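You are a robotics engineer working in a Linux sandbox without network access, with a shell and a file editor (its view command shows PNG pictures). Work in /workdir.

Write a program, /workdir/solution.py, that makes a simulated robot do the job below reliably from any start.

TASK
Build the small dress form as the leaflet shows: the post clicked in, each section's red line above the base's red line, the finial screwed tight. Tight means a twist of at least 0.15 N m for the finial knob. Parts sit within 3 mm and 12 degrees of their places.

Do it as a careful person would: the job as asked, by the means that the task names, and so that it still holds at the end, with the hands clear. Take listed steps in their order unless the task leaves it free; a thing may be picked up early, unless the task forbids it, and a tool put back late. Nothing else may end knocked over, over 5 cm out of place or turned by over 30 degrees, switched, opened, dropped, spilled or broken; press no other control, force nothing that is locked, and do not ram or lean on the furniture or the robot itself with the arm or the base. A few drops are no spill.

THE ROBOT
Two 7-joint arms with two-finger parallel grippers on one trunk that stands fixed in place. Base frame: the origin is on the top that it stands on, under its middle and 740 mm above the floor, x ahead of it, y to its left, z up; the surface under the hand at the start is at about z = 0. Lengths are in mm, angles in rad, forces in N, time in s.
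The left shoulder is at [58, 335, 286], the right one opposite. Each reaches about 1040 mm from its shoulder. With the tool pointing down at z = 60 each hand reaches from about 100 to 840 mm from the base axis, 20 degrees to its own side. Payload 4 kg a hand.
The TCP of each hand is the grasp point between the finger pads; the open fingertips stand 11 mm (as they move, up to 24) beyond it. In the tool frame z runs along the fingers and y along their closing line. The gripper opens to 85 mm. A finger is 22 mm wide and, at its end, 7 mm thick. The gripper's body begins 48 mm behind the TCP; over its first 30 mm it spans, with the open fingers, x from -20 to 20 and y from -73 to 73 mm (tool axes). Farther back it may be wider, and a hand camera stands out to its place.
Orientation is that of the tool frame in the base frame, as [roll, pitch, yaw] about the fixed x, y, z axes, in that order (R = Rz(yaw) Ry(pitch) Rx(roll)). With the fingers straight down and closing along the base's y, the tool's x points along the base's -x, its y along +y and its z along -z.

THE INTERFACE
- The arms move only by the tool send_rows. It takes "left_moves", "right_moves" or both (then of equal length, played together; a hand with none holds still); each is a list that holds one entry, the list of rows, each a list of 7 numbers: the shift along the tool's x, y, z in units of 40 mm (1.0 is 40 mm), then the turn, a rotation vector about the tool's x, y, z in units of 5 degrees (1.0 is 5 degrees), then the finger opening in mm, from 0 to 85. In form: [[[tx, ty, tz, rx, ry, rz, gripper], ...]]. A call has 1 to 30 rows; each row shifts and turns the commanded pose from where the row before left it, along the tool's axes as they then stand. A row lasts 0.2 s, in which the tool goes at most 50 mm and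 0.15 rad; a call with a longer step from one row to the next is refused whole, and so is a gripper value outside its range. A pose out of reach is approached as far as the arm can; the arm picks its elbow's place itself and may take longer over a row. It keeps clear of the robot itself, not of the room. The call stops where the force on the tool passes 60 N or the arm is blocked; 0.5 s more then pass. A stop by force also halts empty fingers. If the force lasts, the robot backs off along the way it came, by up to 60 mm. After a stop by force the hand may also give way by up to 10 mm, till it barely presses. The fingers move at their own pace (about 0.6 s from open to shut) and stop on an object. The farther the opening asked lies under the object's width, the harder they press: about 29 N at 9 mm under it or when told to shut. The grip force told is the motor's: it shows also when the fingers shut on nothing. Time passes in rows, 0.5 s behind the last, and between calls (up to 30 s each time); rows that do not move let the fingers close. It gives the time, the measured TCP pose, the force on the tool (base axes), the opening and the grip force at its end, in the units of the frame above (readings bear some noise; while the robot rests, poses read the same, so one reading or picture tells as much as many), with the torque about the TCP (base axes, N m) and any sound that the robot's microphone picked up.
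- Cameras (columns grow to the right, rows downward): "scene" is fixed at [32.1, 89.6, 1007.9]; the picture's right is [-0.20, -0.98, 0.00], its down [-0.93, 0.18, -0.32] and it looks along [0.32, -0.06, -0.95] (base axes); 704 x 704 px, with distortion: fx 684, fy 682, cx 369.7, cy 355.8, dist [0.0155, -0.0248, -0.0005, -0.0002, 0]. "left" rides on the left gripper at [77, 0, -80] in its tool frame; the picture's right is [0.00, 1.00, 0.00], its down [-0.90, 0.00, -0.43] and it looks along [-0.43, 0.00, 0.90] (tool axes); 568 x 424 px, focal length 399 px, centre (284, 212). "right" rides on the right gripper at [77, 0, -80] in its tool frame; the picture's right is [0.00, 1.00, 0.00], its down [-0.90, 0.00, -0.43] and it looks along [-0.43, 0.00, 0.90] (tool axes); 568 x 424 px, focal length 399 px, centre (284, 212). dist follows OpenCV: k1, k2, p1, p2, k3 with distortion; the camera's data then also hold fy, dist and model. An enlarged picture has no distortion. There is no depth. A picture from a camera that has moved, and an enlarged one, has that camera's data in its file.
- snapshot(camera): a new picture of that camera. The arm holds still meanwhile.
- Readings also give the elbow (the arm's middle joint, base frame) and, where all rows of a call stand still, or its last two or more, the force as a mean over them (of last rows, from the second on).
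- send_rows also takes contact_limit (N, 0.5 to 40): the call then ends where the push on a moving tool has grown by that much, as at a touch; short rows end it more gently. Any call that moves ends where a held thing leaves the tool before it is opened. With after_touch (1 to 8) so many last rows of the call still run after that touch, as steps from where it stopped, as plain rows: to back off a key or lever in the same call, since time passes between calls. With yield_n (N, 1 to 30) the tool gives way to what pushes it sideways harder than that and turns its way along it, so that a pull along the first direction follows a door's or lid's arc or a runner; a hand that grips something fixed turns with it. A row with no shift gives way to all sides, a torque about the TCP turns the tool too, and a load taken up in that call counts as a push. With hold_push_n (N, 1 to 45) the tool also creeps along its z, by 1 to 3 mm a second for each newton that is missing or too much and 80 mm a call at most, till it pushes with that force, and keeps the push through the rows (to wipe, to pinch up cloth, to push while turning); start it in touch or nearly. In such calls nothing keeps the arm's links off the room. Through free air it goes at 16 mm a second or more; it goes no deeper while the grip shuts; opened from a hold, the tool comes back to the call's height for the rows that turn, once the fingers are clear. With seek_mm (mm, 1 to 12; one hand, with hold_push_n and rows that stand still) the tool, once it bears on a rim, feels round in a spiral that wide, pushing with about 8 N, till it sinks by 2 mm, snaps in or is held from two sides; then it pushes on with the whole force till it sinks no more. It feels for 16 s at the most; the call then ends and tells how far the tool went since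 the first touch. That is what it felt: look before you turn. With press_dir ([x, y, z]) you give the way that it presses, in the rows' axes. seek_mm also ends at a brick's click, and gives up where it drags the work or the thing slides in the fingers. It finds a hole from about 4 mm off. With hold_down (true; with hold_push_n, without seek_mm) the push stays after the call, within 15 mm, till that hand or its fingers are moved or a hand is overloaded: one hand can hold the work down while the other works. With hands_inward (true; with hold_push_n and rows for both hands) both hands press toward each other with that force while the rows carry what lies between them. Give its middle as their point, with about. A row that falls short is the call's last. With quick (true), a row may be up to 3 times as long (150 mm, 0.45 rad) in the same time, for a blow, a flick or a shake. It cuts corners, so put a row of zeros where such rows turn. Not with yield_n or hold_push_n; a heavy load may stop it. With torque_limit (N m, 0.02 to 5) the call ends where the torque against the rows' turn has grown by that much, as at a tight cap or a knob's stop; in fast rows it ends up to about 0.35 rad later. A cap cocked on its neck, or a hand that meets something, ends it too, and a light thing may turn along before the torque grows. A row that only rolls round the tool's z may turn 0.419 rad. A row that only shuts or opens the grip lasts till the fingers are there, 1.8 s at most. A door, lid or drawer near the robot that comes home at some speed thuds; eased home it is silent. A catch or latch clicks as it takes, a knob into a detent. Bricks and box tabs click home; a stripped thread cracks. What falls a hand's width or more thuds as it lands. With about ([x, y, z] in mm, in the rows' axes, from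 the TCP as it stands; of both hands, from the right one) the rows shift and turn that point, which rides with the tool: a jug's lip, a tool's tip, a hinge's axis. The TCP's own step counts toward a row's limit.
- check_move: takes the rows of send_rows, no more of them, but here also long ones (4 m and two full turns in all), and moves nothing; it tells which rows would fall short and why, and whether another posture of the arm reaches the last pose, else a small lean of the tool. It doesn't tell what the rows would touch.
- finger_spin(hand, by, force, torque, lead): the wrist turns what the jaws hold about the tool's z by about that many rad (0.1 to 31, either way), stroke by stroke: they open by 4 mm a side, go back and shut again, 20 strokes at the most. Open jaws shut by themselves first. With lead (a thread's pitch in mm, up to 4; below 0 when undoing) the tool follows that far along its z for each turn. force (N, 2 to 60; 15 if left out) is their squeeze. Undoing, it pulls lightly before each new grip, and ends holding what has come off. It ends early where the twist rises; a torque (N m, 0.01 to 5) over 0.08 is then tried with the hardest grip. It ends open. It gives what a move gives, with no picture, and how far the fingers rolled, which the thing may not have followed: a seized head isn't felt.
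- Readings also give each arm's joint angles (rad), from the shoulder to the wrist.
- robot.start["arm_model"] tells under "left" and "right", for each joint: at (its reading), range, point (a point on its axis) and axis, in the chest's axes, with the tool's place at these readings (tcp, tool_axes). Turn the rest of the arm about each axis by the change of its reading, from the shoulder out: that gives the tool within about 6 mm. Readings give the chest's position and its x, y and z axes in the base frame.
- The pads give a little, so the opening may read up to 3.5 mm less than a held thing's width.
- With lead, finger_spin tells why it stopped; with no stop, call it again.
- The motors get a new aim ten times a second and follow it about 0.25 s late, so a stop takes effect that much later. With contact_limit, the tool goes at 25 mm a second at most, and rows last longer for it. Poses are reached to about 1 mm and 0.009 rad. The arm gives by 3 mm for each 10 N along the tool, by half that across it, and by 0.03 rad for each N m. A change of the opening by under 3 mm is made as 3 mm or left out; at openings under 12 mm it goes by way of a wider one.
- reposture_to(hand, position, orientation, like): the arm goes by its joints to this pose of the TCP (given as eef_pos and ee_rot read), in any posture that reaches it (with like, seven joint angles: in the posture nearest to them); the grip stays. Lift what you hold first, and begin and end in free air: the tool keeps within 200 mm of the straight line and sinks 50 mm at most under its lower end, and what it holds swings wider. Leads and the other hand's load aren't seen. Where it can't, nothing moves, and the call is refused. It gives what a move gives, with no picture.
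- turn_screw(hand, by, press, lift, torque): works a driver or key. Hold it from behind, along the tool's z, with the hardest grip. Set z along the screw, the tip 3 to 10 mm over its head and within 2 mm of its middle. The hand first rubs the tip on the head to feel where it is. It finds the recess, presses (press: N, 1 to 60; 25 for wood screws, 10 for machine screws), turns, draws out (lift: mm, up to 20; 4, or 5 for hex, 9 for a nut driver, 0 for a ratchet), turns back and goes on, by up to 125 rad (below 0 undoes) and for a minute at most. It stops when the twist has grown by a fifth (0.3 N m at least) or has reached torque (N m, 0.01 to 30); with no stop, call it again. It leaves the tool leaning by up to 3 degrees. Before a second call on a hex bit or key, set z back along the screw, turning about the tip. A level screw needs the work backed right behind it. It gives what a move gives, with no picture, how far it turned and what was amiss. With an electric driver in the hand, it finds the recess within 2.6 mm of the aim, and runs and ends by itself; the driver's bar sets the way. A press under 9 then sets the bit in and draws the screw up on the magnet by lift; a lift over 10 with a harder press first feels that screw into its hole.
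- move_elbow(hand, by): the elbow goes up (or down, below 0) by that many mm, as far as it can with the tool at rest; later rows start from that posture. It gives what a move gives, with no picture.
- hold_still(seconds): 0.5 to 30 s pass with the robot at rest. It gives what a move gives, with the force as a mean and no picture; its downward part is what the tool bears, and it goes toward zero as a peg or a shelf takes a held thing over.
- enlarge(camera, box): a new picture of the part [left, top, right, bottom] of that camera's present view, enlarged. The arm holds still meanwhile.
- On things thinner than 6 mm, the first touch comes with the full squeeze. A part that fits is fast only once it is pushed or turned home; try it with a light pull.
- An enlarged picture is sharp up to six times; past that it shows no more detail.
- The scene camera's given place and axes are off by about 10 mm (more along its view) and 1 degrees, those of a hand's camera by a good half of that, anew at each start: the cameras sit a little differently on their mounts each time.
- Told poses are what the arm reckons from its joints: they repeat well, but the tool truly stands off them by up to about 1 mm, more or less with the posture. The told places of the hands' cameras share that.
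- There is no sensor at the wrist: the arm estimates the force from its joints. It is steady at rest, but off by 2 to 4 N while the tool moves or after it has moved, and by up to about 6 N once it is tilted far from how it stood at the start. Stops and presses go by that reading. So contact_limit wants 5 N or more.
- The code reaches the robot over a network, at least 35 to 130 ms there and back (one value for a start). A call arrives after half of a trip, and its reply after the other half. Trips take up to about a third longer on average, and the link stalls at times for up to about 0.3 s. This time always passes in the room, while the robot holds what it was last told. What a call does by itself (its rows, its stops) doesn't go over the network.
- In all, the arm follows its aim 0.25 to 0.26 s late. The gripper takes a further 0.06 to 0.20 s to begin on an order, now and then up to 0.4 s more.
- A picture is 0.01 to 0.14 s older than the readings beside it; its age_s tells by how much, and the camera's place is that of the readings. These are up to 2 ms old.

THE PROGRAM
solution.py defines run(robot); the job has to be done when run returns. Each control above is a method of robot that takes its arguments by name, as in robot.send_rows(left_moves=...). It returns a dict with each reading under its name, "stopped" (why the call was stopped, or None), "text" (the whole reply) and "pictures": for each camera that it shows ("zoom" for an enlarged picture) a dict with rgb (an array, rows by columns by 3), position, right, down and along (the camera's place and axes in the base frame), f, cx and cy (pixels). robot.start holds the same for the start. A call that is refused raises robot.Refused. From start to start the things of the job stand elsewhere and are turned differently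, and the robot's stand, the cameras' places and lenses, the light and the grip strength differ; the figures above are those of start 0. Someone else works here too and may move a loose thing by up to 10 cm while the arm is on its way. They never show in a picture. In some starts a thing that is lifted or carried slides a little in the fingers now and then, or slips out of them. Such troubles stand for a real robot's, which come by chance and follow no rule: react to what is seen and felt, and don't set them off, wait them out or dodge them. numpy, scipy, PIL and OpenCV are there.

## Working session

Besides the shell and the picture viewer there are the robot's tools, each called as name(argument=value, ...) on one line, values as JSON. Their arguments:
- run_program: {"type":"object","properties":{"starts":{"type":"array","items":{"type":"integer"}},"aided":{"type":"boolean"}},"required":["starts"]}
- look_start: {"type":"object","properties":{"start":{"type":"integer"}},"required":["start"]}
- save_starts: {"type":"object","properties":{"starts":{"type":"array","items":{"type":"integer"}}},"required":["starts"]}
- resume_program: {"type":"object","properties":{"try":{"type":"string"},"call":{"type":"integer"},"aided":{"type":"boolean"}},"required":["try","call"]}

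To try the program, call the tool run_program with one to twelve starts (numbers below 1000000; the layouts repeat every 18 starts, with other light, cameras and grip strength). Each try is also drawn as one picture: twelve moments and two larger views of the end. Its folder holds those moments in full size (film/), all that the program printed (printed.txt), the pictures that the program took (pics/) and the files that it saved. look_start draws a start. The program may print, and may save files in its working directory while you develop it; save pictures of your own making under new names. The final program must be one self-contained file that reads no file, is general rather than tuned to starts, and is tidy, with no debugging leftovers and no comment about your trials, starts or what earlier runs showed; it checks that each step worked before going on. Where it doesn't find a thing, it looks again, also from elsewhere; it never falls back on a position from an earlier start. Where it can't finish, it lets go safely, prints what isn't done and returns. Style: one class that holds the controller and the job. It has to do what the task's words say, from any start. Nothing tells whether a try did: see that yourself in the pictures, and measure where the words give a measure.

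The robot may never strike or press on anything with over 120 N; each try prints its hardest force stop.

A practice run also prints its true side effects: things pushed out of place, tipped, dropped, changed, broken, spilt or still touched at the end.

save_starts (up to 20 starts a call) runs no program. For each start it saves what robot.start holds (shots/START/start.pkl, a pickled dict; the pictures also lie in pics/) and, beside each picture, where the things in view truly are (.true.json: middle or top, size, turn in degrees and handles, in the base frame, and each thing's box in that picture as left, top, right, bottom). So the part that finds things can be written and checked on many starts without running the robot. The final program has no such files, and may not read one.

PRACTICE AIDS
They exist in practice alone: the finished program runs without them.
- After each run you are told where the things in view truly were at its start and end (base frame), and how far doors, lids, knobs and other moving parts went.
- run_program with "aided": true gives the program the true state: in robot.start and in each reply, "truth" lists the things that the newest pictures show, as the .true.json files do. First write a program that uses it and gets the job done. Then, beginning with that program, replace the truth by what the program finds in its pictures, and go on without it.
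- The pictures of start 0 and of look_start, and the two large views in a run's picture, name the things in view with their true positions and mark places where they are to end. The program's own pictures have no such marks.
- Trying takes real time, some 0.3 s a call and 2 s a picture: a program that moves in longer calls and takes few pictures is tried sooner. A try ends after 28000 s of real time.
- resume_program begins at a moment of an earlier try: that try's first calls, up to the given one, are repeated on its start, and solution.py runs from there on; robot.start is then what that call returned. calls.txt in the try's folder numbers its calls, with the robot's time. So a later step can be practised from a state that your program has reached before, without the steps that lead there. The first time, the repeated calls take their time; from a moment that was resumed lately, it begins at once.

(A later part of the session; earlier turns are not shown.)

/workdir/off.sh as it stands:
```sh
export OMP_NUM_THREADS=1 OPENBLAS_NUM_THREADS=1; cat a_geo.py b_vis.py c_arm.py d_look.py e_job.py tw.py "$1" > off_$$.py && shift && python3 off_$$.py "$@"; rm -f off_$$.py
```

```bash
cd /workdir && cat d_look.py
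```

```text
    # Looking

    def view(self, point, yaw, lean, distance):
        """The tool pose from which the camera looks at a point."""
        tool = leaning(yaw, lean)
        camera = tool @ LENS
        return frame(tool[:3, :3], point - camera[:3, 2] * distance - camera[:3, 3])

    def face(self, hand, point, yaw, lean, distance):
        """Aims the camera at a point, from about the direction given."""
        ways = np.array(list(itertools.product((0, -20, 20, -45, 45, -75, 75), (0, -10, 10))))
        goals = [self.view(point, yaw + more, lean + up, distance) for more, up in ways]
        return self.go_to_any(hand, goals, np.abs(ways) @ (0.04, 0.1))

    def park(self, hand):
        if abs(self.aim[hand][1, 3]) < 440 or self.aim[hand][2, 3] < 400:
            self.go_to_any(hand, [leaning(-yaw * SIDE[hand], 0, (250, 470 * SIDE[hand], 430)) for yaw in (0, 60, 120)])

    def look(self, hand, point=None, radius=None):
        """A picture with the material of each pixel."""
        shot = self.picture(hand, point, radius)
        if hand not in self.table:
            self.table[hand] = table_colour(shot)
        shot.labels = np.where(unmasked(shot), materials(shot, self.table[hand]), UNSEEN)
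        shot.labels[[0, -1]] = shot.labels[:, [0, -1]] = UNSEEN
        return shot

    def map_room(self, shots):
        """Places the leaflet, which leans back from its lower edge, and keeps the arms off the walls round it."""
        sheets = []
        for shot in shots:
            areas = ndimage.label(ndimage.binary_opening(np.isin(shot.labels, (PAPER, STEEL)), np.ones((7, 7))))[0]
            white = np.bincount(areas.ravel(), (shot.labels == PAPER).ravel()) > 1500
            paper = rays(shot, np.argwhere(white[areas] & (areas > 0))[:, ::-1], 0)
            paper = paper[(paper[:, 0] > 280) & (np.abs(paper[:, 1]) < 420)]
            if len(paper) > 1000:
                turned = {angle: carry(spun(-angle), paper) for angle in range(-12, 13)}
                edges = {angle: points[points[:, 0] < np.percentile(points[:, 0], 0.2) + 15] for angle, points in turned.items()}
                angle = max(edges, key=lambda angle: len(edges[angle]))
                x, y, _ = edges[angle].T
                sheet = sheet_points((np.percentile(x, 10) - 4, y.min() - 8, 0), (0, np.ptp(y) + 16, 0), (135, 0, 265), 10)
                sheets.append(carry(spun(angle), sheet))
        if not sheets:
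            raise Unfinished("the leaflet is not in sight")
        leaflet = np.vstack(sheets)
        self.room = np.vstack([leaflet, sheet_points((leaflet[:, 0].mean() + 120, -900, 0), (0, 1800, 0), (0, 0, 1000), 20),
                               sheet_points((-100, min(leaflet[:, 1].min() - 400, -600), 0), (1000, 0, 0), (0, 0, 1000), 20)])

    def map_ground(self, shots):
        """Adds what the pictures show of the boards and of the cloth that lies about."""
        cells = np.dstack([*(np.indices(GRID_SHAPE) * CELL + GRID[:, None, None]), np.full(GRID_SHAPE, 5.0)])
        for shot in shots:
            self.sightings += [labels_at(shot, cells) == material for material in (TABLE, WOOD)]
        nearest = ndimage.distance_transform_edt(self.sightings.sum(0) == 0, return_distances=False, return_indices=True)
        board = ndimage.binary_opening((self.sightings[1] > self.sightings[0])[tuple(nearest)], np.ones((9, 9)))
        self.floor = BOARD * ndimage.binary_dilation(board, np.ones((5, 5)))
        space = np.array([cells[::5, ::5] + UP * height for height in (5, 35, 65, 95)])
        seen = np.array([labels_at(shot, space) for shot in shots])
        cloth = (seen == BLUE).any(0) & np.isin(seen, (BLUE, STEEL, BLACK, UNSEEN)).all(0) & ((seen != UNSEEN).sum(0) > 1)
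        self.room = np.vstack([self.room, space[np.logical_and.accumulate(ndimage.binary_opening(cloth, np.ones((1, 3, 3))))]])

    def loose(self):
        return [name for name in ORDER if name not in self.built]

    def covers(self, name):
        """The other parts of the form, which may hide some of this one, in its own frame."""
        return [(other, inv(self.poses[name]) @ self.poses[other]) for other in ("base", *self.built) if other != name]

    def place(self, name, pose):
        """Notes where a part is. The base stands level, and what is built on it goes along."""
        if name == "base":
            pose = frame(at=pose[:3, 3] * [1, 1, 0]) @ spun(np.degrees(np.arctan2(pose[1, 0], pose[0, 0])))
            self.poses.update({other: pose @ relative for other, relative in self.covers(name)})
        self.poses[name] = pose

    def calibrate(self, hand):
        """Finds how the camera sits on the hand, from views of the base all round; tells whether they agree."""
        middle, views = carry(self.poses["base"], 20 * UP), []
        for yaw, lean, distance in ((150, 25, 400), (150, 0, 270), (90, 0, 270), (30, 0, 270), (-30, 0, 270), (-60, -20, 300)):
            if self.face(hand, middle, -SIDE[hand] * yaw, lean, distance):
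                shot = self.picture(hand, middle, 100)
                pose, score = fit("base", self.poses["base"], [shot], (15, 15, 15, 2, 2, 5), (16, 10, 6, 3, 2, 1.2, 1))
                if score > 0.42:
                    views.append((shot.tool @ LENS, inv(shot.camera) @ pose @ lift(20)))
        if len(views) < 4:
            return False

        def misses(x):
            base = inv(frame(turn(UP * x[8]) @ self.poses["base"][:3, :3], (x[6], x[7], 20)))
            gaps = np.array([untwist(base @ told @ twist(x[:6]) @ seen) for told, seen in views])
            return np.concatenate([(gaps * [1, 1, 0.5, 50, 50, 100]).ravel(), x[:6] * np.repeat([0.05, 25], 3)])

        answer = least_squares(misses, [0] * 6 + [*middle[:2], 0], loss="soft_l1", f_scale=0.5)
        self.mounts[hand] = twist(answer.x[:6])
        self.place("base", frame(turn(UP * answer.x[8]) @ self.poses["base"][:3, :3], (*answer.x[6:8], 0)))
        return np.sort(np.abs(answer.fun[:-6]).reshape(-1, 6).max(1))[-2] < 2.5

    def survey(self, middle, yaw, names):
        """Looks at the table round `middle` from above and from two sides, and tells which of the parts it finds."""
        hand = HANDS[int(middle[1] < 0)]
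        self.park(OTHER[hand])
        if not self.face(hand, np.array([*middle[:2], 0.0]), yaw, 25, 620):
            return []
        wide = [self.look(hand)]
        tree, marks = self.obstacles(hand, *(ORDER if "base" in names else self.loose()), "base"), []
        for kind in ([name for name in kind if name in names] for kind in KINDS):
            for name in kind:
                for place in places(name, wide[0], tree, len(kind) + 1):
                    if all(mark.kind != kind or norm(mark.place - place) > SHAPES[name].span for mark in marks):
                        radius = 1.1 * SHAPES[name].span + 22
                        marks.append(SimpleNamespace(kind=kind, place=place, radius=radius, shots=[self.look(hand, place, radius)]))
        if marks and (self.built or "base" not in names):
            for side in (90 * SIDE[hand], -90 * SIDE[hand]):
                if self.face(hand, np.mean([mark.place for mark in marks], 0), side, -10, 480):
                    wide.append(self.look(hand))
                    for mark in marks:
                        if labels_at(wide[-1], mark.place) != UNSEEN:
                            mark.shots.append(self.look(hand, mark.place, mark.radius))
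            self.map_ground(wide)
        covers = self.covers("base") if "base" in names else []
        results = [(*recognise(name, mark.place, mark.shots, covers), name) for mark in marks for name in mark.kind]
        found = {}
        for score, pose, name in sorted(results, key=lambda result: -result[0]):
            at = carry(pose, SHAPES[name].middle)
            if (score > (0.36 if name == "post" else 0.42) and name not in found and at[2] < 75
                    and all(norm(at - other) > 20 for other in found.values())):
                found[name] = at
                self.place(name, bedded(name, pose))
        return list(found)

    def search(self, wanted, near=None):
        """Looks over the table, first round `near`, until it has seen the wanted parts; tells whether it has."""
        wanted = set(wanted)
        stations = [((x, side * y), side * yaw) for x, y, yaw in ((310, 240, 0), (260, 380, -60), (400, 330, 0), (270, 60, -90))
                    for side in (1, -1)]
        if near is not None:
            near = np.clip(near[:2], (260, -420), (420, 420))
            stations = [(near, 0), (near, -90 * np.sign(near[1])), *sorted(stations, key=lambda station: norm(near - station[0]))]
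        for middle, yaw in stations:
            names = [name for kind in KINDS if wanted & set(kind) for name in kind if name not in self.built]
            wanted -= set(self.survey(middle, yaw, names))
            if not wanted:
                return True
        return False

    def get_bearings(self):
        """Maps the room, finds the base, calibrates both cameras on it and finds the other parts."""
        for hand in HANDS:
            self.glide(hand, lift(max(0, 420 - self.aim[hand][2, 3])) @ self.aim[hand])
        self.room = np.vstack([sheet_points((570, -900, 0), (0, 1800, 0), (0, 0, 1000), 20),
                               sheet_points((0, -900, 280), (0, 1800, 0), (600, 0, 0), 20)])
        shots = []
        for hand in HANDS:
            self.park(OTHER[hand])
            self.face(hand, np.array([330, 200 * SIDE[hand], 0]), 0, 25, 620)
            shots.append(self.look(hand))
        self.map_room(shots)
        if not self.search(["base"], np.array([300, -10])):
            raise Unfinished("the base is nowhere to be seen")
        for hand in HANDS[::-1]:
            self.park(OTHER[hand])
            if not self.calibrate(hand):
                self.search(["base"], self.poses["base"][:3, 3])
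                self.calibrate(hand)
        for hand, shot in zip(HANDS, shots):
            shot.camera = shot.camera @ self.mounts[hand]
        self.map_room(shots)
        found = self.survey((310, 240), 0, SECTIONS) + self.survey((310, -240), 0, ("post", "disc", "finial"))
        if set(ORDER) - set(found):
            self.search(set(ORDER) - set(found), np.array([260, 380 if set(SECTIONS) - set(found) else -380]))
        if "post" in self.poses:
            cradle = carry(self.poses["post"], list(itertools.product((-14, 0, 14), [0], (35, 122, 200))))
            self.room = np.vstack([self.room, cradle[cradle[:, 2] > 22], cradle[cradle[:, 2] > 22] - 10 * UP])
```

```bash
cd /workdir && cat e_job.py
```

```text
    def close_up(self, hand, name, pose):
        shape = SHAPES[name]
        return self.picture(hand, carry(pose, shape.middle), 1.15 * shape.span + 8)

    def stereo(self, hand, point, radius):
        """Two pictures of a place, from either side of where the hand stands."""
        start, shots = self.aim[hand], []
        for side in (-20, 20):
            self.glide(hand, start @ frame(at=(0, side, 0)), 14)
            shots.append(self.picture(hand, point, radius))
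        return shots

    def watch(self, hand, point, radius):
        """Two pictures of a place, from directions far apart that the other arm does not block."""
        goals = np.array([self.view(point, yaw, lean, 320) for yaw in range(0, 360, 20) for lean in (-40, -25, 70, 85)])
        eyes = (goals @ LENS)[:, :3, 3]
        gaps = cKDTree(self.arm_points(OTHER[hand])).query(np.linspace(point, eyes, 25)[5:])[0].min(0)
        bearings, sights, first, shots = unit(eyes[:, :2] - point[:2]), unit(eyes - point), None, []
        alike = np.where(sights @ sights.T < 0.88, 12 * (bearings @ bearings.T) ** 4, np.inf)
        for _ in range(2):
            cost, q = self.rate_poses(hand, goals)
            cost += np.maximum(45 - gaps[:, None], 0) / 5
            first = self.travel(hand, goals, cost + (alike[first] if shots else (alike + cost.min(1)).min(1))[:, None], q)
            if first is None:
                raise Mishap("there is no view of it")
            shots.append(self.picture(hand, point, radius))
        return shots

    def measure(self, name, pose, shots, doubt, covers=()):
        """Fits a part's pose to pictures, starting `doubt` mm or so from it."""
        swing = min(15, 70 * doubt / SHAPES[name].span)
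        reaches = [reach for reach in (12, 8, 5, 3, 2, 1.5, 1, 1) if reach <= 2 * doubt]
        return fit(name, pose, shots, (doubt, doubt, doubt, swing, swing, 1.5 * doubt), reaches, covers)

    # Planning

    def seat(self, name):
        """Where a part sits in the finished form."""
        below = ORDER[1:ORDER.index(name)]
        return self.poses["base"] @ lift(SOCKET_FLOOR + COLLAR * (name != "post") + sum(SHAPES[part].height for part in below))

    def entry(self, name):
        """How far over its seat a part is clear of what it goes into or onto."""
        return (SOCKET_RIM if name == "post" else SOCKET_FLOOR + SHAPES["post"].height) - self.seat(name)[2, 3]

    def rate_grips(self, hand, name, choice, places, rise, taking, caution=0):
        """Costs and postures for each grip at each place, to take the part up there or to put it down."""
        routes = np.array([[[lift(rise) @ tool, lift(rise / 2) @ tool, tool, tool @ lift(-BACK_OFF)]
                            for tool in places @ grip.pose] for grip in choice])
        return self.rate(hand, self.obstacles(hand, name), routes[:, :, ::-1] if taking else routes,
                         [(grip.width, grip.gape) for grip in choice], caution)

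    def free_places(self, name, near):
        """For some free spots, the nearest first: the poses in which a part may be let go there, and which of them fit."""
        shape, tree = SHAPES[name], self.obstacles("left", name)
        size = int(2 * (shape.radii.max() + 10) / CELL)
        flat = ndimage.maximum_filter(self.floor, size) == ndimage.minimum_filter(self.floor, size)
        cells = np.argwhere((flat & (self.sightings.sum(0) > 0))[::8, ::8]) * 8
        spots = np.column_stack([cells * CELL + GRID, self.floor[tuple(cells.T)]])
        spots = spots[(np.abs(spots[:, :2] - (340, 0)) < (180, 450)).all(1)]
        spots = spots[tree.query(spots + 20 * UP)[0] > np.clip(shape.span + 25, 50, 80)]
        chosen = []
        for spot in spots[np.argsort(norm(spots - near, axis=1))]:
            if len(chosen) < 10 and all(norm(spot - other[:3, 3]) > 100 for other in chosen):
                chosen.append(frame(at=spot))
        places = np.reshape(chosen, (-1, 1, 4, 4)) @ layings(name)[0]
        return places, self.hand_gap(tree, lift(6) @ places, part_balls(name)) > 10

    def plan(self, name, choice, shunned):
        """The next leg for a part, if any: hand, grip, and where to set it down for a new grip (None: onto the form).

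        It weighs all chains of grips and resting places, and rates a grip at a spot once the best chain uses it.
        """
        pose, (lying, states, risks, tilted) = self.poses[name], layings(name)
        holds, (places, fits) = list(itertools.product(HANDS, range(len(choice)))), self.free_places(name, pose[:3, 3])
        effort = np.array([2 + choice[i].cost + 2 * shunned.count((hand, i)) for hand, i in holds])
        take, put = (np.hstack([self.rate_grips(hand, name, choice, place @ SYMMETRY[name], *manner)[0].min((1, 2)) for hand in HANDS])
                     for place, *manner in ((pose, 60, True), (self.seat(name), self.entry(name) + HOVER, False, 3)))
        put[[choice[i].pose[2, 2] > (-0.99 if name == "finial" else 0) for _, i in holds]] = np.inf
        low = np.array([[(carry(lying @ grip.pose, balls[:, :3])[..., 2] - balls[:, 3]).min(1) < 1
                         for balls in (hand_balls(round(grip.width)), hand_balls(round(grip.gape)))] for grip in choice]).any(1)
        table = np.where(np.tile(low, (2, 1))[:, None] | ~fits | self.begun(name, pose), np.inf, 0)
        unrated = np.ones((*table.shape[:2], 1))
        firsts, detours = np.unique(states, return_index=True)[1], norm((places - pose)[..., :3, 3], axis=2) / 400
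        for attempt in range(400):
            laying = table + unrated * (0.6 + attempt / 50)
            lifting, finish = np.where(tilted, np.inf, laying), put + effort
            for _ in range(3):
                onward = np.minimum.reduceat((lifting + finish[:, None, None]).min(0), firsts, axis=1)[:, states] + risks + detours
                finish = np.minimum(put, (laying + onward).min((1, 2), initial=np.inf)) + effort
            first = hold = np.argmin(take + finish)
            if np.isinf(take[first] + finish[first]):
                break
            stops, links = [], []
            while finish[hold] < put[hold] + effort[hold]:
                spot, k = np.unravel_index(np.argmin(laying[hold] + onward), onward.shape)
                links.append((hold, spot))
                hold = np.argmin(lifting[:, spot, states == states[k]].min(1) + finish)
                links.append((hold, spot))
                stops.append(places[spot, k])
            links = [link for link in links if unrated[link]]
            if not links:
                return *holds[first], stops[0] if stops else None
            for hold, spot in links:
                (hand, i), some = holds[hold], np.isfinite(table[hold, spot])
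                if unrated[hold, spot]:
                    table[hold, spot, some] = self.rate_grips(hand, name, [choice[i]], places[spot, some], 60, False, 3)[0][0].min(1)
                unrated[hold, spot] = 0
        return None

    # Handling

    def nudge(self, hand, goal, stride, limit):
        """Glides on through a passing rise of force, but not against a lasting one; tells whether it got there."""
        if self.glide(hand, goal, stride, contact_limit=limit):
            return True
        self.glide(hand, frame(at=3 * unit(self.aim[hand][:3, 3] - goal[:3, 3])) @ self.aim[hand], 3)
        return self.glide(hand, goal, stride, contact_limit=limit)

    def approach(self, hand, name, grip, pose):
        """Puts the open fingers round a part, looking at it again on the way in; tells its pose."""
        shape, covers = SHAPES[name], self.covers(name) if self.begun(name, pose) else []
        shots = self.stereo(hand, carry(pose, shape.middle), 1.15 * shape.span + 12)
        for back, doubt in ((30, 4), (0, 2), (0, 1.5)):
            pose, score = self.measure(name, pose, shots, doubt, covers)
            if score < 0.3 or norm(carry(pose, shape.middle) - carry(self.poses[name], shape.middle)) > 12:
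                raise Mishap("it is no longer where it was")
            if back and not self.glide(hand, pose @ grip.pose @ lift(-BACK_OFF), 14):
                raise Mishap("it is out of reach")
            goal = pose @ grip.pose @ lift(-back)
            if not self.nudge(hand, goal, 5, 10):
                if back or norm((self.aim[hand] - goal)[:3, 3]) > 5:
                    raise Mishap("something is in the fingers' way")
                self.glide(hand, self.aim[hand] @ lift(-3), 3)
                return lift(2) @ pose
            if doubt > 1.5:
                shots.append(self.close_up(hand, name, pose))
                if self.measure(name, pose, shots[-1:], 2, covers)[1] < 0.25:
                    raise Mishap("it is no longer where it was")
        return pose

    def take(self, hand, name, grip):
        """Goes to a part and closes the fingers on it, lightly if it is of foam."""
        poses = self.poses[name] @ SYMMETRY[name]
        (cost,), (q,) = self.rate_grips(hand, name, [grip], poses, 60, True)
        self.busy = hand
        self.jaws(hand, grip.gape)
        way = self.travel(hand, poses @ grip.pose @ lift(-BACK_OFF), cost, q)
        if way is None:
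            raise Mishap("the way to it is barred")
        pose = self.approach(hand, name, grip, poses[way])
        width = self.jaws(hand, 0)
        if name == "post" and abs(width + grip.width - 2 * sum(BAR[:2])) < 3:
            pose = pose @ spun(90)
        elif not -4 < grip.width - width < min(9, grip.width / 3):
            raise Mishap("the fingers did not close on it")
        if name in SECTIONS:
            self.jaws(hand, width - EASE)
        self.held = SimpleNamespace(hand=hand, name=name, grip=grip, width=width, origin=pose, pose=inv(self.aim[hand]) @ pose)
        del self.poses[name]

    def carried(self):
        return self.aim[self.held.hand] @ self.held.pose

    def hold_in(self, shots):
        """Measures how the held part sits between the pads, where it may have slid or swung."""
        held, tool = self.held, self.aim[self.held.hand]
        pose, score = self.measure(held.name, self.carried(), shots, 4)
        if score < 0.5:
            slides = [frame(at=(x, 0, z)) @ spun(angle, (0, 1, 0))
                      for x, z in ((0, 0), (-8, 0), (8, 0), (0, 8)) for angle in (-12, 0, 12)]
            fits = [self.measure(held.name, tool @ slide @ held.pose, shots, 4) for slide in slides]
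            pose, score = max([(pose, score + 0.03), *fits], key=lambda result: result[1])
        if score < 0.22:
            raise Mishap("it does not sit in the fingers as it should")
        held.pose = inv(tool) @ pose

    def check_hold(self):
        """Looks at the held part with the same hand's camera, which tells only the larger slides."""
        shots = [self.close_up(self.held.hand, self.held.name, self.carried())]
        if self.measure(self.held.name, self.carried(), shots, 2)[1] < 0.4:
            self.hold_in(shots)

    def hoist(self):
        held = self.held
        rise = self.entry(held.name) + HOVER - self.height() if self.begun(held.name, held.origin) else 60
        self.glide(held.hand, lift(rise) @ self.aim[held.hand], 10)
        self.check_hold()

    def bring(self, places, rise, costs=0.0):
        """Carries the held part to `rise` over the easiest of the places, and tells which that is."""
        held = self.held
        grip = SimpleNamespace(pose=inv(held.pose), width=held.grip.width, gape=held.grip.gape)
        for spare, caution in ((1.5, 0), (8, -2)):
            (cost,), (q,) = self.rate_grips(held.hand, held.name, [grip], lift(spare) @ places, rise - spare, False, caution)
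            way = self.travel(held.hand, lift(rise) @ places @ grip.pose, cost + np.reshape(costs, (-1, 1)), q)
            if way is not None:
                return places[way]
        raise Mishap("the way on is barred")

    def steer(self, pose, stride, limit):
        """Moves the held part straight to a pose; tells whether it got there without touching."""
        return self.nudge(self.held.hand, pose @ inv(self.held.pose), stride, limit)

    def release(self, pose):
        """Lets go of the held part, which is taken to be in this pose."""
        held = self.held
        self.poses[held.name], self.held = pose, None
        self.withdraw(held.hand, held.grip.gape)

    def withdraw(self, hand, gape):
        """Opens the fingers and backs them off what is near, unless that leads toward something."""
        self.jaws(hand, gape)
        tools = self.aim[hand] @ np.array([lift(0), lift(-BACK_OFF)])
        before, after = self.hand_gap(self.obstacles(hand), tools, hand_balls(round(gape)))
        if before < 60 and after > min(before, 0):
            self.glide(hand, tools[1], 12)

    def set_down(self, place):
        """Lowers the held part onto a place on the table or a board, and lets go."""
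        if self.steer(lift(5) @ place, 5, 8):
            self.steer(lift(-5) @ place, 0.8, 5)
        self.release(place)

    def put_back(self):
        """Sets the held part down on a free spot, upright if it can be, or else where it came from."""
        held = self.held
        self.park(OTHER[held.hand])
        with contextlib.suppress(Mishap):
            self.check_hold()
        places, fits = (values[:5] for values in self.free_places(held.name, self.carried()[:3, 3]))
        places = np.vstack([[held.origin], places[fits]])
        costs = np.hstack([np.inf if self.begun(held.name, held.origin) else 0, (2 * fits + layings(held.name)[2])[fits]])
        steep = (places @ inv(held.pose))[:, 2, 2] < -0.1
        self.set_down(self.bring(places[steep], 60, costs[steep]))

    # The steps of the leaflet

    def height(self):
        """How far the held part is over its seat."""
        return (self.carried() - self.seat(self.held.name))[2, 3]

    def lower(self, height, stride, limit):
        """Moves the held part straight down to a height over its seat; tells whether it is there."""
        if self.height() > height:
            self.steer(lift(height - self.height()) @ self.carried(), stride, limit)
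        return self.height() < height + 1

    def press(self, force, **options):
        """Pushes the held part straight down."""
        hand = self.held.hand
        self.rest(hand, 3, hold_push_n=force, press_dir=(-self.aim[hand][2, :3]).tolist(), **options)
        self.aim[hand] = frame(self.aim[hand][:3, :3], self.state[hand + "_eef_pos"])

    def watch_foot(self, hand, name, pose):
        shape = SHAPES[name]
        return self.watch(hand, carry(pose, UP * min(shape.height / 4, 15)), min(2.4 * shape.span, 75))

    def follow_form(self, anchor, shots):
        """Corrects the form's place by pictures of its base or its post; tells whether it stands about where it did."""
        pose = self.poses[anchor]
        found, score = fit(anchor, pose, shots, (4, 4, 1, 0.05, 0.05, 0.3), (8, 5, 3, 2, 1.5, 1, 1), self.covers(anchor))
        if score > 0.35:
            self.place("base", found @ inv(pose) @ self.poses["base"])
        return score > 0.35

    def line_up(self, turned):
        """Brings the held part to just over its entry, by what the free hand's camera shows of it and of the form."""
        held = self.held
        anchor, entry = "base" if held.name == "post" else "post", self.entry(held.name)
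        for _ in range(3):
            shots = self.watch_foot(OTHER[held.hand], held.name, lift(-10) @ self.carried())
            if not self.follow_form(anchor, shots):
                raise Mishap(f"the {anchor} is no longer where it was")
            self.hold_in(shots)
            goal = lift(entry + HOVER) @ self.seat(held.name) @ turned
            near = shift(held.name, self.carried(), goal) < 7
            self.park(OTHER[held.hand])
            self.steer(goal, 5, 10)
            if near:
                return self.lower(entry + 3, 3, 8)
        raise Mishap("it cannot be lined up")

    def click_post(self):
        """Feels the held post into the base and pushes until it clicks; tells whether it did."""
        self.clicked = False
        if not self.lower(6, 1.5, 7):
            self.press(15, seek_mm=3)
        for force in (30, 42):
            if self.height() < 10 and not self.clicked:
                self.press(force)
        return self.clicked

    def thread(self):
        """Lowers the held part over the post until it rests on its seat; tells whether it did."""
        hand, engaged = self.held.hand, max(2, self.entry(self.held.name) - STUD - 4)
        for _ in range(4):
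            if self.lower(engaged, 1.5, 6) and self.lower(5, 4, 12):
                self.glide(hand, lift(-3 - self.height()) @ self.aim[hand], 1, contact_limit=7)
                return True
            self.press(8, seek_mm=3)
        return False

    def spin(self, hand, by, torque):
        reply = self.note(self.robot.finger_spin(hand=hand, by=by, force=15, lead=1.0, torque=torque))
        return "rose to the torque" in reply["text"]

    def screw(self):
        """Sets the held finial on the stud and turns it until it is tight; tells whether it found the stud."""
        held = self.held
        self.lower(2, 0.7, 5)
        if self.height() > 8.5:
            self.press(8, seek_mm=3)
        if self.height() > 8.5:
            return False
        self.held = None
        self.tight = any(self.spin(held.hand, 25, 0.21) for _ in range(5))
        self.spin(held.hand, 3, 0.3)
        return True

    def mount(self):
        """Puts the held part on the form and lets go of it."""
        held = self.held
        step = {"post": self.click_post, "finial": self.screw}.get(held.name, self.thread)
        hover = self.entry(held.name) + HOVER
        if not (self.begun(held.name, held.origin) and step()):
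            self.hoist()
            turned = inv(self.seat(held.name)) @ self.bring(self.seat(held.name) @ SYMMETRY[held.name], hover)
            for _ in range(3):
                self.line_up(turned)
                if step():
                    break
                self.glide(held.hand, lift(hover - self.height()) @ self.aim[held.hand], 5)
            else:
                raise Mishap("it does not go into its place")
        self.held = held
        self.release(self.seat(held.name))

    def begun(self, name, pose):
        """Whether a part in this pose is on the form, however loosely."""
        off = inv(self.seat(name)) @ pose
        return norm(off[:2, 3]) < 8 and off[2, 2] > 0.9 and off[2, 3] > -5

    def done(self, name):
        off = inv(self.seat(name)) @ self.poses[name]
        return (self.begun(name, self.poses[name]) and off[2, 3] < 3 and (name not in SECTIONS or off[0, 0] > 0.985)
                and {"post": self.clicked, "finial": self.tight}.get(name, True))

    def locate(self, name):
        """Finds where a part has got to: on its seat, caught on the stud, or somewhere on the table."""
        near = self.poses.get(name, self.aim[self.busy])[:3, 3]
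        self.park(self.busy)
        for height in (0, self.entry(name) - STUD)[:1 + (name in SECTIONS)]:
            self.poses[name] = start = lift(height) @ self.seat(name)
            shots = self.watch_foot(OTHER[self.busy], name, start)
            for guess in (start, lift(5) @ start, *(start @ spun(angle) for angle in (-20, 20) if height)):
                self.poses[name], score = self.measure(name, guess, shots, 4, self.covers(name))
                if score > (0.33 if name in SECTIONS else 0.48) and self.begun(name, self.poses[name]):
                    return
        del self.poses[name]
        if not self.search([name], near):
            raise Mishap("it is nowhere to be seen")

    def recover(self, name):
        """Empties the hand, gets it clear, and finds the base and the part anew."""
        if self.held:
            self.put_back()
        else:
            self.withdraw(self.busy, self.opening[self.busy] or 45)
        self.park(OTHER[self.busy])
        middle = carry(self.poses["base"], 20 * UP)
        if not (self.follow_form("base", self.watch(self.busy, middle, 90)) or self.search(["base"], middle)):
            raise Mishap("the base is nowhere to be seen")
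        self.locate(name)

    def advance(self, name, shunned):
        """Takes a part one leg on: onto the form, or to a place on the table where it gets a new grip."""
        for hand in HANDS:
            self.park(hand)
        for spare in (24 if name in SECTIONS else 18, 9):
            leg = self.plan(name, grips(name, spare), shunned)
            if leg:
                break
        else:
            raise Mishap("no hand can get at it")
        hand, choice, place = leg
        shunned.append((hand, choice))
        self.take(hand, name, grips(name, spare)[choice])
        if place is None:
            self.mount()
            self.locate(name)
            return
        self.hoist()
        self.bring(place[None], 60)
        self.check_hold()
        self.set_down(place)
        shunned.pop()
        if place[2, 2] < 0.99 and not self.search([name], place[:3, 3]):
            raise Mishap("it is nowhere to be seen")

    def install(self, name):
        """Works at a part until it is seen to be in its place."""
        shunned, mishaps, astray = [], [], name not in self.poses
        for _ in range(30):
            try:
                self.recover(name) if astray else self.advance(name, shunned)
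                astray = False
            except (Mishap, self.robot.Refused) as mishap:
                mishaps.append(str(mishap))
                if mishaps.count(mishaps[-1]) > 5:
                    raise Unfinished(f"{name}: {mishap}") from None
                print(f"{name}: {mishap}; trying again")
                astray = True
            if not astray and self.done(name):
                self.poses[name] = self.seat(name)
                self.built.append(name)
                return
        raise Unfinished(f"the {name} would not go on")

    def let_go(self):
        """Frees the hand that holds a part: on a free spot, or else on whatever lies right under it."""
        with contextlib.suppress(Mishap, self.robot.Refused):
            self.put_back()
        if self.held:
            with contextlib.suppress(Mishap):
                self.steer(lift(-self.carried()[2, 3] - 50) @ self.carried(), 4, 6)
                self.release(self.carried())

    def build(self):
        try:
            self.get_bearings()
            for name in ORDER:
                self.install(name)
            print("The dress form is built.")
        except (Unfinished, self.robot.Refused) as error:
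            print(f"Stopped, since {error}. Not in place: {', '.join(self.loose())}.")
            if self.held:
                self.let_go()
        for hand in HANDS:
            self.park(hand)
```

```bash
cd /workdir && cat tw.py e8.py ksim.py g1.py g3.py
```

```text
import pickle, time
np.set_printoptions(precision=2,suppress=True,linewidth=200)
NAMES={'dress form base':'base','form post':'post','neck disc':'disc','finial knob':'finial',**{n+' section':n for n in SECTIONS}}
def true_pose(name,t):
    R=spun(t['yaw'])
    if name=='post' and t['tilt']>45: R=R@spun(90,(1,0,0))
    if name=='finial' and t['tilt']>45: R=R@spun(t['tilt'],(0,1,0))
    return frame(at=t['centre'])@R@lift(-SHAPES[name].height/2)
def true_world(b,T):
    b.poses={NAMES[n]:true_pose(NAMES[n],t) for n,t in T.items() if n in NAMES}
    xy=np.moveaxis(np.indices(GRID_SHAPE),0,-1)*CELL+GRID; room=[]
    for n,t in T.items():
        if 'board' in n:
            l=(xy-t['centre'][:2])@spun(t['yaw'])[:2,:2]; b.floor[(np.abs(l)<np.array(t['size'][:2])/2+4).all(-1)]=9
        if 'leaflet' in n:
            u,s=np.meshgrid(np.linspace(-210,210,43),np.linspace(0,1,30)); 
            room.append(carry(frame(at=[*t['centre'][:2],0])@spun(t['yaw']),np.column_stack([u.ravel(),-96.5+135*s.ravel(),265*s.ravel()])))
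            y,z=np.meshgrid(np.arange(-900,900,20),np.arange(0,1000,20)); room.append(np.column_stack([y.ravel()*0+t['centre'][0]+93,y.ravel(),z.ravel()]))
        if 'shorts' in n:
            c=np.array(t['corners'],float); u,v=[a.ravel()[:,None] for a in np.meshgrid(*[np.linspace(0,1,20)]*2)]
            p=(c[0]*(1-u)+c[1]*u)*(1-v)+(c[3]*(1-u)+c[2]*u)*v
            room+=[p*[1,1,0]+UP*z for z in (20,60,100)]
    x,z=np.meshgrid(np.arange(-100,900,20),np.arange(0,1000,20)); room.append(np.column_stack([x.ravel(),x.ravel()*0+T['post parts board']['centre'][1]-445,z.ravel()]))
    b.room=np.vstack(room)

TR=[]
def say(*a): TR.append(' '.join(str(x) for x in a))
def extra(r): return [l.replace("the force on the tool changed by as much as was asked; the commanded pose now lies on the row's line, as far along as the tool got",'contact')[:260] for l in r['text'].split('\n') if l and not any(l.startswith(k) for k in('chest','left_','right_','time_s','left joints','right joints','truth','head pan','stops so far'))]
def brief(b,h,tag=''):
    r=b.state; say(' ',tag,'t',r['time_s'],h,r[h+'_eef_pos'],'F',r[h+'_force'],'w',r[h+'_width'],r[h+'_finger_force'],'q',r[h+'_joint angles'])
def draw(name,pose,shot,covers=()):
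    im=np.ascontiguousarray(shot.rgb).copy()
    tc=inv(shot.camera)@pose; P,_,K=outline(SHAPES[name],inv(tc)[:3,3],covers); L=carry(tc,P)
    for uv,kind in zip(pixels(shot,L[L[:,2]>20]),K[L[:,2]>20]):
        if np.abs(uv).max()<3000: cv2.circle(im,tuple(int(round(x*16)) for x in uv),14,[(0,255,255),(0,255,0),(255,255,0),(255,0,255)][kind],-1,cv2.LINE_AA,4)
    return im
def sheet(ims,out,cols=3):
    from PIL import Image
    ims=[cv2.resize(i,(ims[0].shape[1],ims[0].shape[0])) for i in ims]; ims+=[ims[0]*0]*(-len(ims)%cols)
    Image.fromarray(np.vstack([np.hstack(ims[i:i+cols]) for i in range(0,len(ims),cols)])).save(out)
def desc(p):
    yaw=np.degrees(np.arctan2(p[0,1],-p[1,1])); R=(spun(-yaw)@p); return f'y{yaw:.0f} L{np.degrees(np.arctan2(R[0,2],-R[2,2])):.0f} {p[:3,3].round()}'
def pd(name,p): return f"{carry(p,UP*SHAPES[name].height/2).round(1)} tilt {np.degrees(np.arccos(np.clip(p[2,2],-1,1))):.1f} yaw {np.degrees(np.arctan2(p[1,0],p[0,0])):.1f}"
def deg(p): return untwist(p)*[1,1,1,57.3,57.3,57.3]
LOG=[]
def log(tag,name,pose,shot,score,covers=()):
    im=draw(name,pose,shot,covers); cv2.putText(im,f'{len(LOG)} {tag} {score:.2f}',(5,26),0,.9,(255,255,0),2); LOG.append(cv2.resize(im,(426,318),interpolation=cv2.INTER_AREA))
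def flush():
    for i in range(0,len(LOG),12): sheet(LOG[i:i+12],f'log{i//12}.png',4)
    open('trace.txt','w').write('\n'.join(TR)+'\n')
def dump(b): return {k:v for k,v in vars(b).items() if k not in('robot','state','links','chest')}
def save(b,f='state.pkl'): pickle.dump(dump(b),open(f,'wb'))
def load_shot(path,width,mount=np.eye(4)):
    import json
    from PIL import Image
    j=json.load(open(path+'.json')); axes=Rotation.from_matrix(np.column_stack([j['right'],j['down'],j['along']])).as_matrix(); told=frame(axes,j['position'])
    return SimpleNamespace(rgb=np.array(Image.open(path+'.png').convert('RGB')),tool=told@inv(LENS),camera=told@mount,f=j['f'],cache={},centre=np.array([j['cx'],j['cy']])-.5,width=width)
class Spy:
    def __init__(s,r): s.r=r; s.start=r.start; s.Refused=r.Refused; s.n=0; s.T={t['name']:t for t in r.start.get('truth',[])}; s.t=0
    def __getattr__(s,k):
        def f(**kw):
            s.n+=1
            try: r=getattr(s.r,k)(**kw)
            except s.Refused as e: say('     ! refused',k,str(e)[:200]); raise
            s.t=r.get('time_s',s.t); x=extra(r) if k not in('snapshot','enlarge') else []
            if x or r.get('stopped'): say('     !',s.n,s.t,k,x or r['stopped'])
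            for t in r.get('truth',[]): s.T[t['name']]=t
            return r
        return f
def trace(*names):
    for n in names:
        def w(s,*a,_f=getattr(DressFormBuilder,n),_n=n,**k):
            show=lambda x: x if isinstance(x,(str,int,float,list,tuple,bool,np.bool_)) or x is None else x.round() if getattr(x,'ndim',0)==1 and len(x)<8 else '.'
            say(f'[{s.robot.n} t{s.robot.t:.0f}]',_n,*map(show,a)); r=_f(s,*a,**k)
            if r is not None: say('   ->',_n,show(r))
            return r
        setattr(DressFormBuilder,n,w)
_rec=recognise
def recognise(name,place,shots,covers=()):
    s,p=_rec(name,place,shots,covers)
    if s>.33: say('    rec',name,len(shots),round(s,2),pd(name,p))
    return s,p
def data(n):
    import glob
    return pickle.load(open(glob.glob(f'/workdir/runs/*_start{n}/data.pkl')[0],'rb'))
COLS=np.array([(0,110,0),(255,200,150),(150,150,0),(220,100,40),(120,0,120),(255,230,0),(255,0,0),(0,0,0),(0,200,255),(230,230,230),(0,0,255),(90,90,90)],np.uint8)
def plot(b,T=None):
    im=np.dstack([b.floor*12+60*(b.sightings.sum(0)>0)]*3).astype(np.uint8); px=lambda p:((np.atleast_2d(p)[:,:2]-GRID)/CELL).round().astype(int).clip(0,np.array(GRID_SHAPE)-1).T
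    im[tuple(px(b.room))]=(80,160,255)
    for n,p in b.poses.items(): im[tuple(px(carry(p,SHAPES[n].skin)))]=COLS[SHAPES[n].paint]
    im=np.ascontiguousarray(im)
    for n,t in (T or {}).items():
        if 'size' in t and ('board' in n or 'leaflet' in n):
            c=carry(frame(at=t['centre'])@spun(t['yaw']),np.array([(1,1,0),(1,-1,0),(-1,-1,0),(-1,1,0)])*t['size']/2); cv2.polylines(im,[px(c).T[:,::-1].astype(np.int32)],True,(0,255,0),1)
        if 'corners' in t: cv2.polylines(im,[px(np.array(t['corners'])).T[:,::-1].astype(np.int32)],True,(0,255,0),1)
    return im[50:420,90:810][::-1,::-1]
def boot(robot,n,st):
    r=Spy(robot); r.start={**pickle.load(open(f'/workdir/shots/{n%18}/start.pkl','rb')),**robot.start}
    b=DressFormBuilder(r); vars(b).update(pickle.load(open('/workdir/runs/'+st,'rb'))); return r,b
trace('survey','search','take','bring','set_down','click_post','thread','screw','locate','recover','put_back','install','spin','line_up')
D=DressFormBuilder
_fit=fit; QUIET=[0]
def note_fit(who,name,pose,p,s,shots,covers=()):
    m=frame(at=SHAPES[name].middle); say('    fit',len(LOG),who,name,len(shots),f'{s:.2f}',deg(inv(pose@m)@p@m),pd(name,p))
    for sh in (shots if who in('line_up','locate','hold_in') else shots[-1:]): log(who,name,p,sh,s,covers)
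LAST={}
def fit(name,pose,shots,slack,reaches,covers=(),leeway=.5):
    import sys
    p,s=_fit(name,pose,shots,slack,reaches,covers,leeway); who=sys._getframe(1).f_code.co_name
    if who in('measure','follow_form'): who=sys._getframe(2).f_code.co_name
    LAST[id(p)]=(s,p)
    if who not in('settle','<listcomp>','<genexpr>','calibrate','hold_in') and not(who=='approach' and len(shots) in(1,3) and s>.4): note_fit(who,name,pose,p,s,shots,covers)
    return p,s
def wrap(n,after):
    f=getattr(D,n)
    def w(s,*a,**k):
        r=f(s,*a,**k); after(s,r,*a,**k); return r
    setattr(D,n,w)
def tru(s,name):
    return [(t['centre'],t['yaw'],t['tilt']) for k,t in s.robot.T.items() if NAMES.get(k)==name]
_hi=D.hold_in
def hi(s,shots):
    p0=s.carried()
    try: _hi(s,shots)
    except Mishap: note_fit('hold_in',s.held.name,p0,p0,0,shots); raise
    note_fit('hold_in',s.held.name,p0,s.carried(),_fit(s.held.name,s.carried(),shots,[.01]*6,(1,))[1],shots)
D.hold_in=hi
wrap('plan',lambda s,r,name,ch,sh:say('  plan',r[0],desc(ch[r[1]].pose),'w',round(ch[r[1]].width,1),round(ch[r[1]].gape),None if r[2] is None else pd(name,r[2])) if r else say('  no plan'))
wrap('jaws',lambda s,r,h,o:s.state[h+'_finger_force']>.5 and say('    jaws',round(o,1),r,s.state[h+'_finger_force']))
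wrap('press',lambda s,r,*a,**k:say('    press',a,k,s.carried()[:3,3],round(s.height(),1),s.state[s.held.hand+'_force']))
wrap('steer',lambda s,r,p,*a:say('    steer',r,p[:3,3],(s.carried()[:3,3]-p[:3,3]).round(1),s.state[s.held.hand+'_force']))
_rel=D.release
def rel(s,pose): say('    release',s.carried()[:3,3],s.state[s.held.hand+'_force']); _rel(s,pose)
D.release=rel
_ins=D.install
def ins(s,name):
    save(s,f'state_{name}.pkl'); _ins(s,name); say('TRUE',name,tru(s,name),'want',pd(name,s.seat(name)))
D.install=ins
NM=[0]
def print(*a):
    say('PRINT',*a); NM[0]+=1
    if NM[0]>10: raise RuntimeError('too many')
def run(robot):
    import traceback
    r=Spy(robot); b=DressFormBuilder(r); t0=time.process_time()
    try: b.build()
    except Exception: say(traceback.format_exc())
    finally: say('END calls',r.n,'t',r.t,'cpu',round(time.process_time()-t0),b.built); save(b); flush()

_fw=D.find_way
def fw(s,h,g,c):
    t0=time.process_time(); r=_fw(s,h,g,c); dt=time.process_time()-t0
    if dt>3 or r[0] is None or len(r[1])>4: say('    way',h,len(g),r[0],r[1] and len(r[1]),round(dt,1))
    return r
D.find_way=fw
import json,glob,sys
def truth(n):
    T={}
    for f in glob.glob(f'shots/{n}/pics/*.true.json'):
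        j=json.load(open(f)); j=j if isinstance(j,list) else j.get('things',j)
        for t in j: T[t['name']]=t
    return T
class Ref(Exception): pass
class KRobot:
    Refused=Ref
    def __init__(s,n):
        s.start=pickle.load(open(f'shots/{n}/start.pkl','rb')); s.q={h:np.array(s.start[h+'_joint angles']) for h in HANDS}; s.w={h:85. for h in HANDS}; s.f={h:0 for h in HANDS}; s.n=0; s.t=0; s.short=0; s.path=0
    def tool(s,h): return s.b.chain(h,s.q[h][None])[0][0]
    def reply(s,stopped=None,text=''):
        r=dict(stopped=stopped,text=text,time_s=0); s.n+=1
        for h in HANDS:
            t=s.tool(h); r.update({h+'_eef_pos':t[:3,3],h+'_ee_rot':Rotation.from_matrix(t[:3,:3]).as_euler('xyz'),h+'_joint angles':s.q[h],h+'_width':s.w[h],h+'_finger_force':20,h+'_force':0})
        return r
    def reposture_to(s,hand,position,like,orientation):
        q,ok=s.b.solve(hand,np.array([like]),frame(Rotation.from_euler('xyz',orientation).as_matrix(),position)[None],8)
        if not ok[0]: raise Ref()
        s.path+=np.abs(q[0]-s.q[hand]).sum(); s.q[hand]=q[0]; return s.reply()
    def send_rows(s,**k):
        h='left' if 'left_moves' in k else 'right'; rows=k[h+'_moves'][0]; t=s.tool(h); lo,hi=s.b.links[h]['range'].T
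        for r in rows:
            t=t@twist(np.r_[np.array(r[:3])*40,np.radians(r[3:6])*5])
            if any(r[:6]):
                q,ok=s.b.solve(h,s.q[h][None],t[None],5)
                if not ok[0] or (q<lo).any() or (q>hi).any(): s.short+=1; say('   SHORT',q[0]); return s.reply('short')
                s.q[h]=q[0]
            s.w[h]=max(r[6],s.f[h])
        return s.reply()
class K(DressFormBuilder):
    maxlegs=20
    def picture(s,hand,point=None,radius=None): return None
    def measure(s,name,pose,shots,doubt,covers=()):
        if s.held: return s.carried(),.8
        t=s.world[name]; t=min(t@SYMMETRY[name],key=lambda p:shift(name,p,pose))
        return (t,.8) if shift(name,t,pose)<10 else (pose,.1)
    def take(s,hand,name,grip):
        s.robot.f[hand]=grip.width-2; super().take(hand,name,grip); s.legs+=1
        a=s.rng.normal(size=6)*[1,.5,1,.01,.03,.01]; s.held.pose=frame(at=(0,0,15))@twist(a)@frame(at=(0,0,-15))@s.held.pose
    def release(s,pose):
        if s.begun(s.held.name,pose): return super().release(pose)
        n,p=s.held.name,s.carried(); turns,hs=rests(n); c=carry(p,SHAPES[n].middle)
        up=turns[:,2,:3]; k=(up@(p@SYMMETRY[n])[:,2,:3].T).max(1).argmax()
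        if p[2,2]>.6 and n!='post': k=up[:,2].argmax()
        p=max(p@SYMMETRY[n],key=lambda p:p[2,:3]@up[k]); v=p[:3,:3]@up[k]; R=turn(unit(np.cross(v,UP))*np.arccos(np.clip(v[2],-1,1)))
        fl=s.floor[tuple(((c[:2]-GRID)/CELL).astype(int))]
        s.world[n]=frame(at=(*c[:2],fl+hs[k]))@frame(R@p[:3,:3])@frame(at=-SHAPES[n].middle); super().release(pose)
    def search(s,wanted,near=None):
        for n in wanted:
            if n!='base': s.poses[n]=s.world[n]
        return True
    def down(s):
        ok=s.lower(0,5,5); s.clicked=s.tight=True
        if ok: s.world[s.held.name]=s.seat(s.held.name)
        return ok
    click_post=thread=screw=down
    def plan(s,name,ch,sh):
        t0=time.process_time(); r=super().plan(name,ch,sh)
        if not r:
            if ch[0].gape-ch[0].width<10: raise Unfinished('no plan')
            return r
        if s.legs>s.maxlegs: raise Unfinished('too many legs')
        say('  plan',name,r[0],desc(ch[r[1]].pose),round(ch[r[1]].gape-ch[r[1]].width),None if r[2] is None else pd(name,r[2]),'cpu',round(time.process_time()-t0)); return r
    def bring(s,places,rise,costs=0.):
        try: return super().bring(places,rise,costs)
        except Mishap:
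            held=s.held; h=held.hand; tree=s.obstacles(h,held.name)
            for tag,pose in (('nominal',held.grip.pose),('actual',inv(held.pose))):
                tool=places[0]@pose; route=np.array([lift(rise)@tool,lift(rise/2)@tool,tool,tool@lift(-BACK_OFF)])
                c,q=s.reach(h,tree,route[None],0); say('   ',tag,'gaps',s.hand_gap(tree,route,hand_balls(round(held.grip.gape))),'reach',c.min(),q[0,c.argmin()],[s.reach(h,tree,t[None,None],0)[0].min().round(2) for t in route])
            raise
    def find_way(s,h,g,c):
        t0=time.process_time(); r=super().find_way(h,g,c); dt=time.process_time()-t0
        if dt>2 or r[0] is None or len(r[1])>3: say('    way',sys._getframe(2).f_code.co_name,len(g),r[0],r[1] and len(r[1]),round(dt,1))
        return r
fit=lambda name,pose,*a,**k:(pose,.8)
_print=print; MS=[]
def print(*a): say('PRINT',*a); MS.append(a[0].replace('; trying again',''))
def world(n,seed=0):
    r=KRobot(n); b=K(r); r.b=b; b.rng=np.random.default_rng(seed*100+n); b.legs=0; b.state=r.reply(); b.aim={h:r.tool(h) for h in HANDS}
    T=truth(n); true_world(b,T); b.sightings[0]=1
    pb=frame(at=[*T['post parts board']['centre'][:2],0])
    for name in ORDER:
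        if name not in b.poses: b.poses[name]=drop(b,name,pb[:3,3] if name in('disc','finial') else T['torso parts board']['centre'],120)
        else:
            p=b.poses[name]; pts=carry(p,SHAPES[name].skin)
            if name!='post': b.poses[name]=lift(np.max(b.floor[tuple(((pts[:,:2]-GRID)/CELL).astype(int).T)]-pts[:,2]))@p
    cradle=carry(b.poses['post'],list(itertools.product((-14,0,14),[0],(35,122,200)))); b.room=np.vstack([b.room,cradle[cradle[:,2]>22],cradle[cradle[:,2]>22]-10*UP])
    return r,b
def drop(b,name,near,spread,rest=None):
    turns,hs=rests(name); tree=b.obstacles('left',name)
    while True:
        k=b.rng.integers(len(hs)) if rest is None else rest; xy=np.array(near[:2])+b.rng.uniform(-spread,spread,2)
        if not(80<xy[0]<640): continue
        p=frame(at=(*xy,hs[k]+b.floor[tuple(((xy-GRID)/CELL).astype(int))]))@spun(b.rng.uniform(0,360))@turns[k]; pts=carry(p,SHAPES[name].skin)
        if tree.query(pts)[0].min()>8 and norm(pts[:,:2]-b.poses['base'][:2,3],axis=1).min()>76 and pts[:,0].max()<b.room[b.room[:,2]>900,0].max()-10: return p
def go(r,b,names,tag):
    TR.clear(); MS.clear(); t0=time.process_time(); b.world=dict(b.poses); res='ok'
    try:
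        for name in names: b.install(name)
    except Unfinished as e: res='FAIL '+str(e)
    _print(tag,res,'legs',b.legs,'calls',r.n,'path',round(r.path),'short',r.short,'cpu',round(time.process_time()-t0),MS,flush=True)
    open(f'v/k_{tag.split()[0]}.txt','w').write('\n'.join(TR)+'\n')
exec(open('ksim.py').read())
for n in map(int,sys.argv[1:]):
    r,b=world(n); go(r,b,ORDER,str(n))
exec(open('ksim.py').read())
K.maxlegs=7
for a in range(int(sys.argv[1]),int(sys.argv[2]),int(sys.argv[3])):
    n=(a*5)%18; name=ORDER[a%7]; r,b=world(n,a)
    for o in ORDER[:a%7]: b.poses[o]=b.seat(o); b.built.append(o)
    u=b.rng.random(); near=u*carry(b.poses[name],SHAPES[name].middle)+(1-u)*b.poses['base'][:3,3]
    b.poses[name]=drop(b,name,near,130); d=pd(name,b.poses[name])
    go(r,b,[name],f'd{a} L{n} {name} {d}')
```

```bash
cd /workdir && (sh off.sh g1.py 3 7 8 5 0 1 2 4 6 > v/o1.txt 2>&1 & sh off.sh g1.py 9 10 11 12 13 14 15 16 17 > v/o2.txt 2>&1; wait); cat v/o1.txt v/o2.txt; grep -c "None None" v/k_[0-9]*.txt | tr '\n' ' '
```

```text
Still running in the background as job /tmp/bash_jobs.1000/acc110fef1bb (pid 7632).
```

```bash
cd /workdir && cat /tmp/bash_jobs.1000/acc110fef1bb/stdout
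```

```text
3 ok legs 11 calls 336 path 398 short 0 cpu 156 []
7 ok legs 9 calls 294 path 368 short 0 cpu 109 []
8 ok legs 9 calls 287 path 359 short 0 cpu 90 []
5 ok legs 8 calls 259 path 334 short 0 cpu 90 []
0 ok legs 10 calls 291 path 330 short 0 cpu 96 []
1 ok legs 8 calls 260 path 333 short 0 cpu 96 []
2 ok legs 8 calls 271 path 334 short 0 cpu 95 []
4 ok legs 11 calls 313 path 347 short 0 cpu 109 []
6 ok legs 9 calls 274 path 324 short 0 cpu 78 []
9 ok legs 9 calls 274 path 341 short 0 cpu 126 []
10 ok legs 11 calls 322 path 368 short 0 cpu 102 []
11 ok legs 9 calls 283 path 333 short 0 cpu 86 []
12 ok legs 10 calls 296 path 350 short 0 cpu 104 []
13 ok legs 9 calls 311 path 392 short 0 cpu 128 []
14 ok legs 8 calls 270 path 334 short 0 cpu 78 []
15 ok legs 9 calls 277 path 338 short 0 cpu 90 []
16 ok legs 8 calls 253 path 311 short 0 cpu 68 []
17 ok legs 11 calls 328 path 385 short 0 cpu 158 []
v/k_0.txt:0 v/k_1.txt:1 v/k_10.txt:0 v/k_11.txt:0 v/k_12.txt:0 v/k_13.txt:2 v/k_14.txt:0 v/k_15.txt:0 v/k_16.txt:0 v/k_17.txt:3 v/k_2.txt:2 v/k_3.txt:0 v/k_4.txt:0 v/k_5.txt:0 v/k_6.txt:0 v/k_7.txt:3 v/k_8.txt:0 v/k_9.txt:1 
```

```bash
cd /workdir && sh mk.sh e8.py && mkdir -p bak37 && cp a_geo.py b_vis.py c_arm.py d_look.py e_job.py tw.py e8.py bak37/ && python3 -c "import ast;ast.parse(open('solution.py').read())"
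```

```text
(no output)
```

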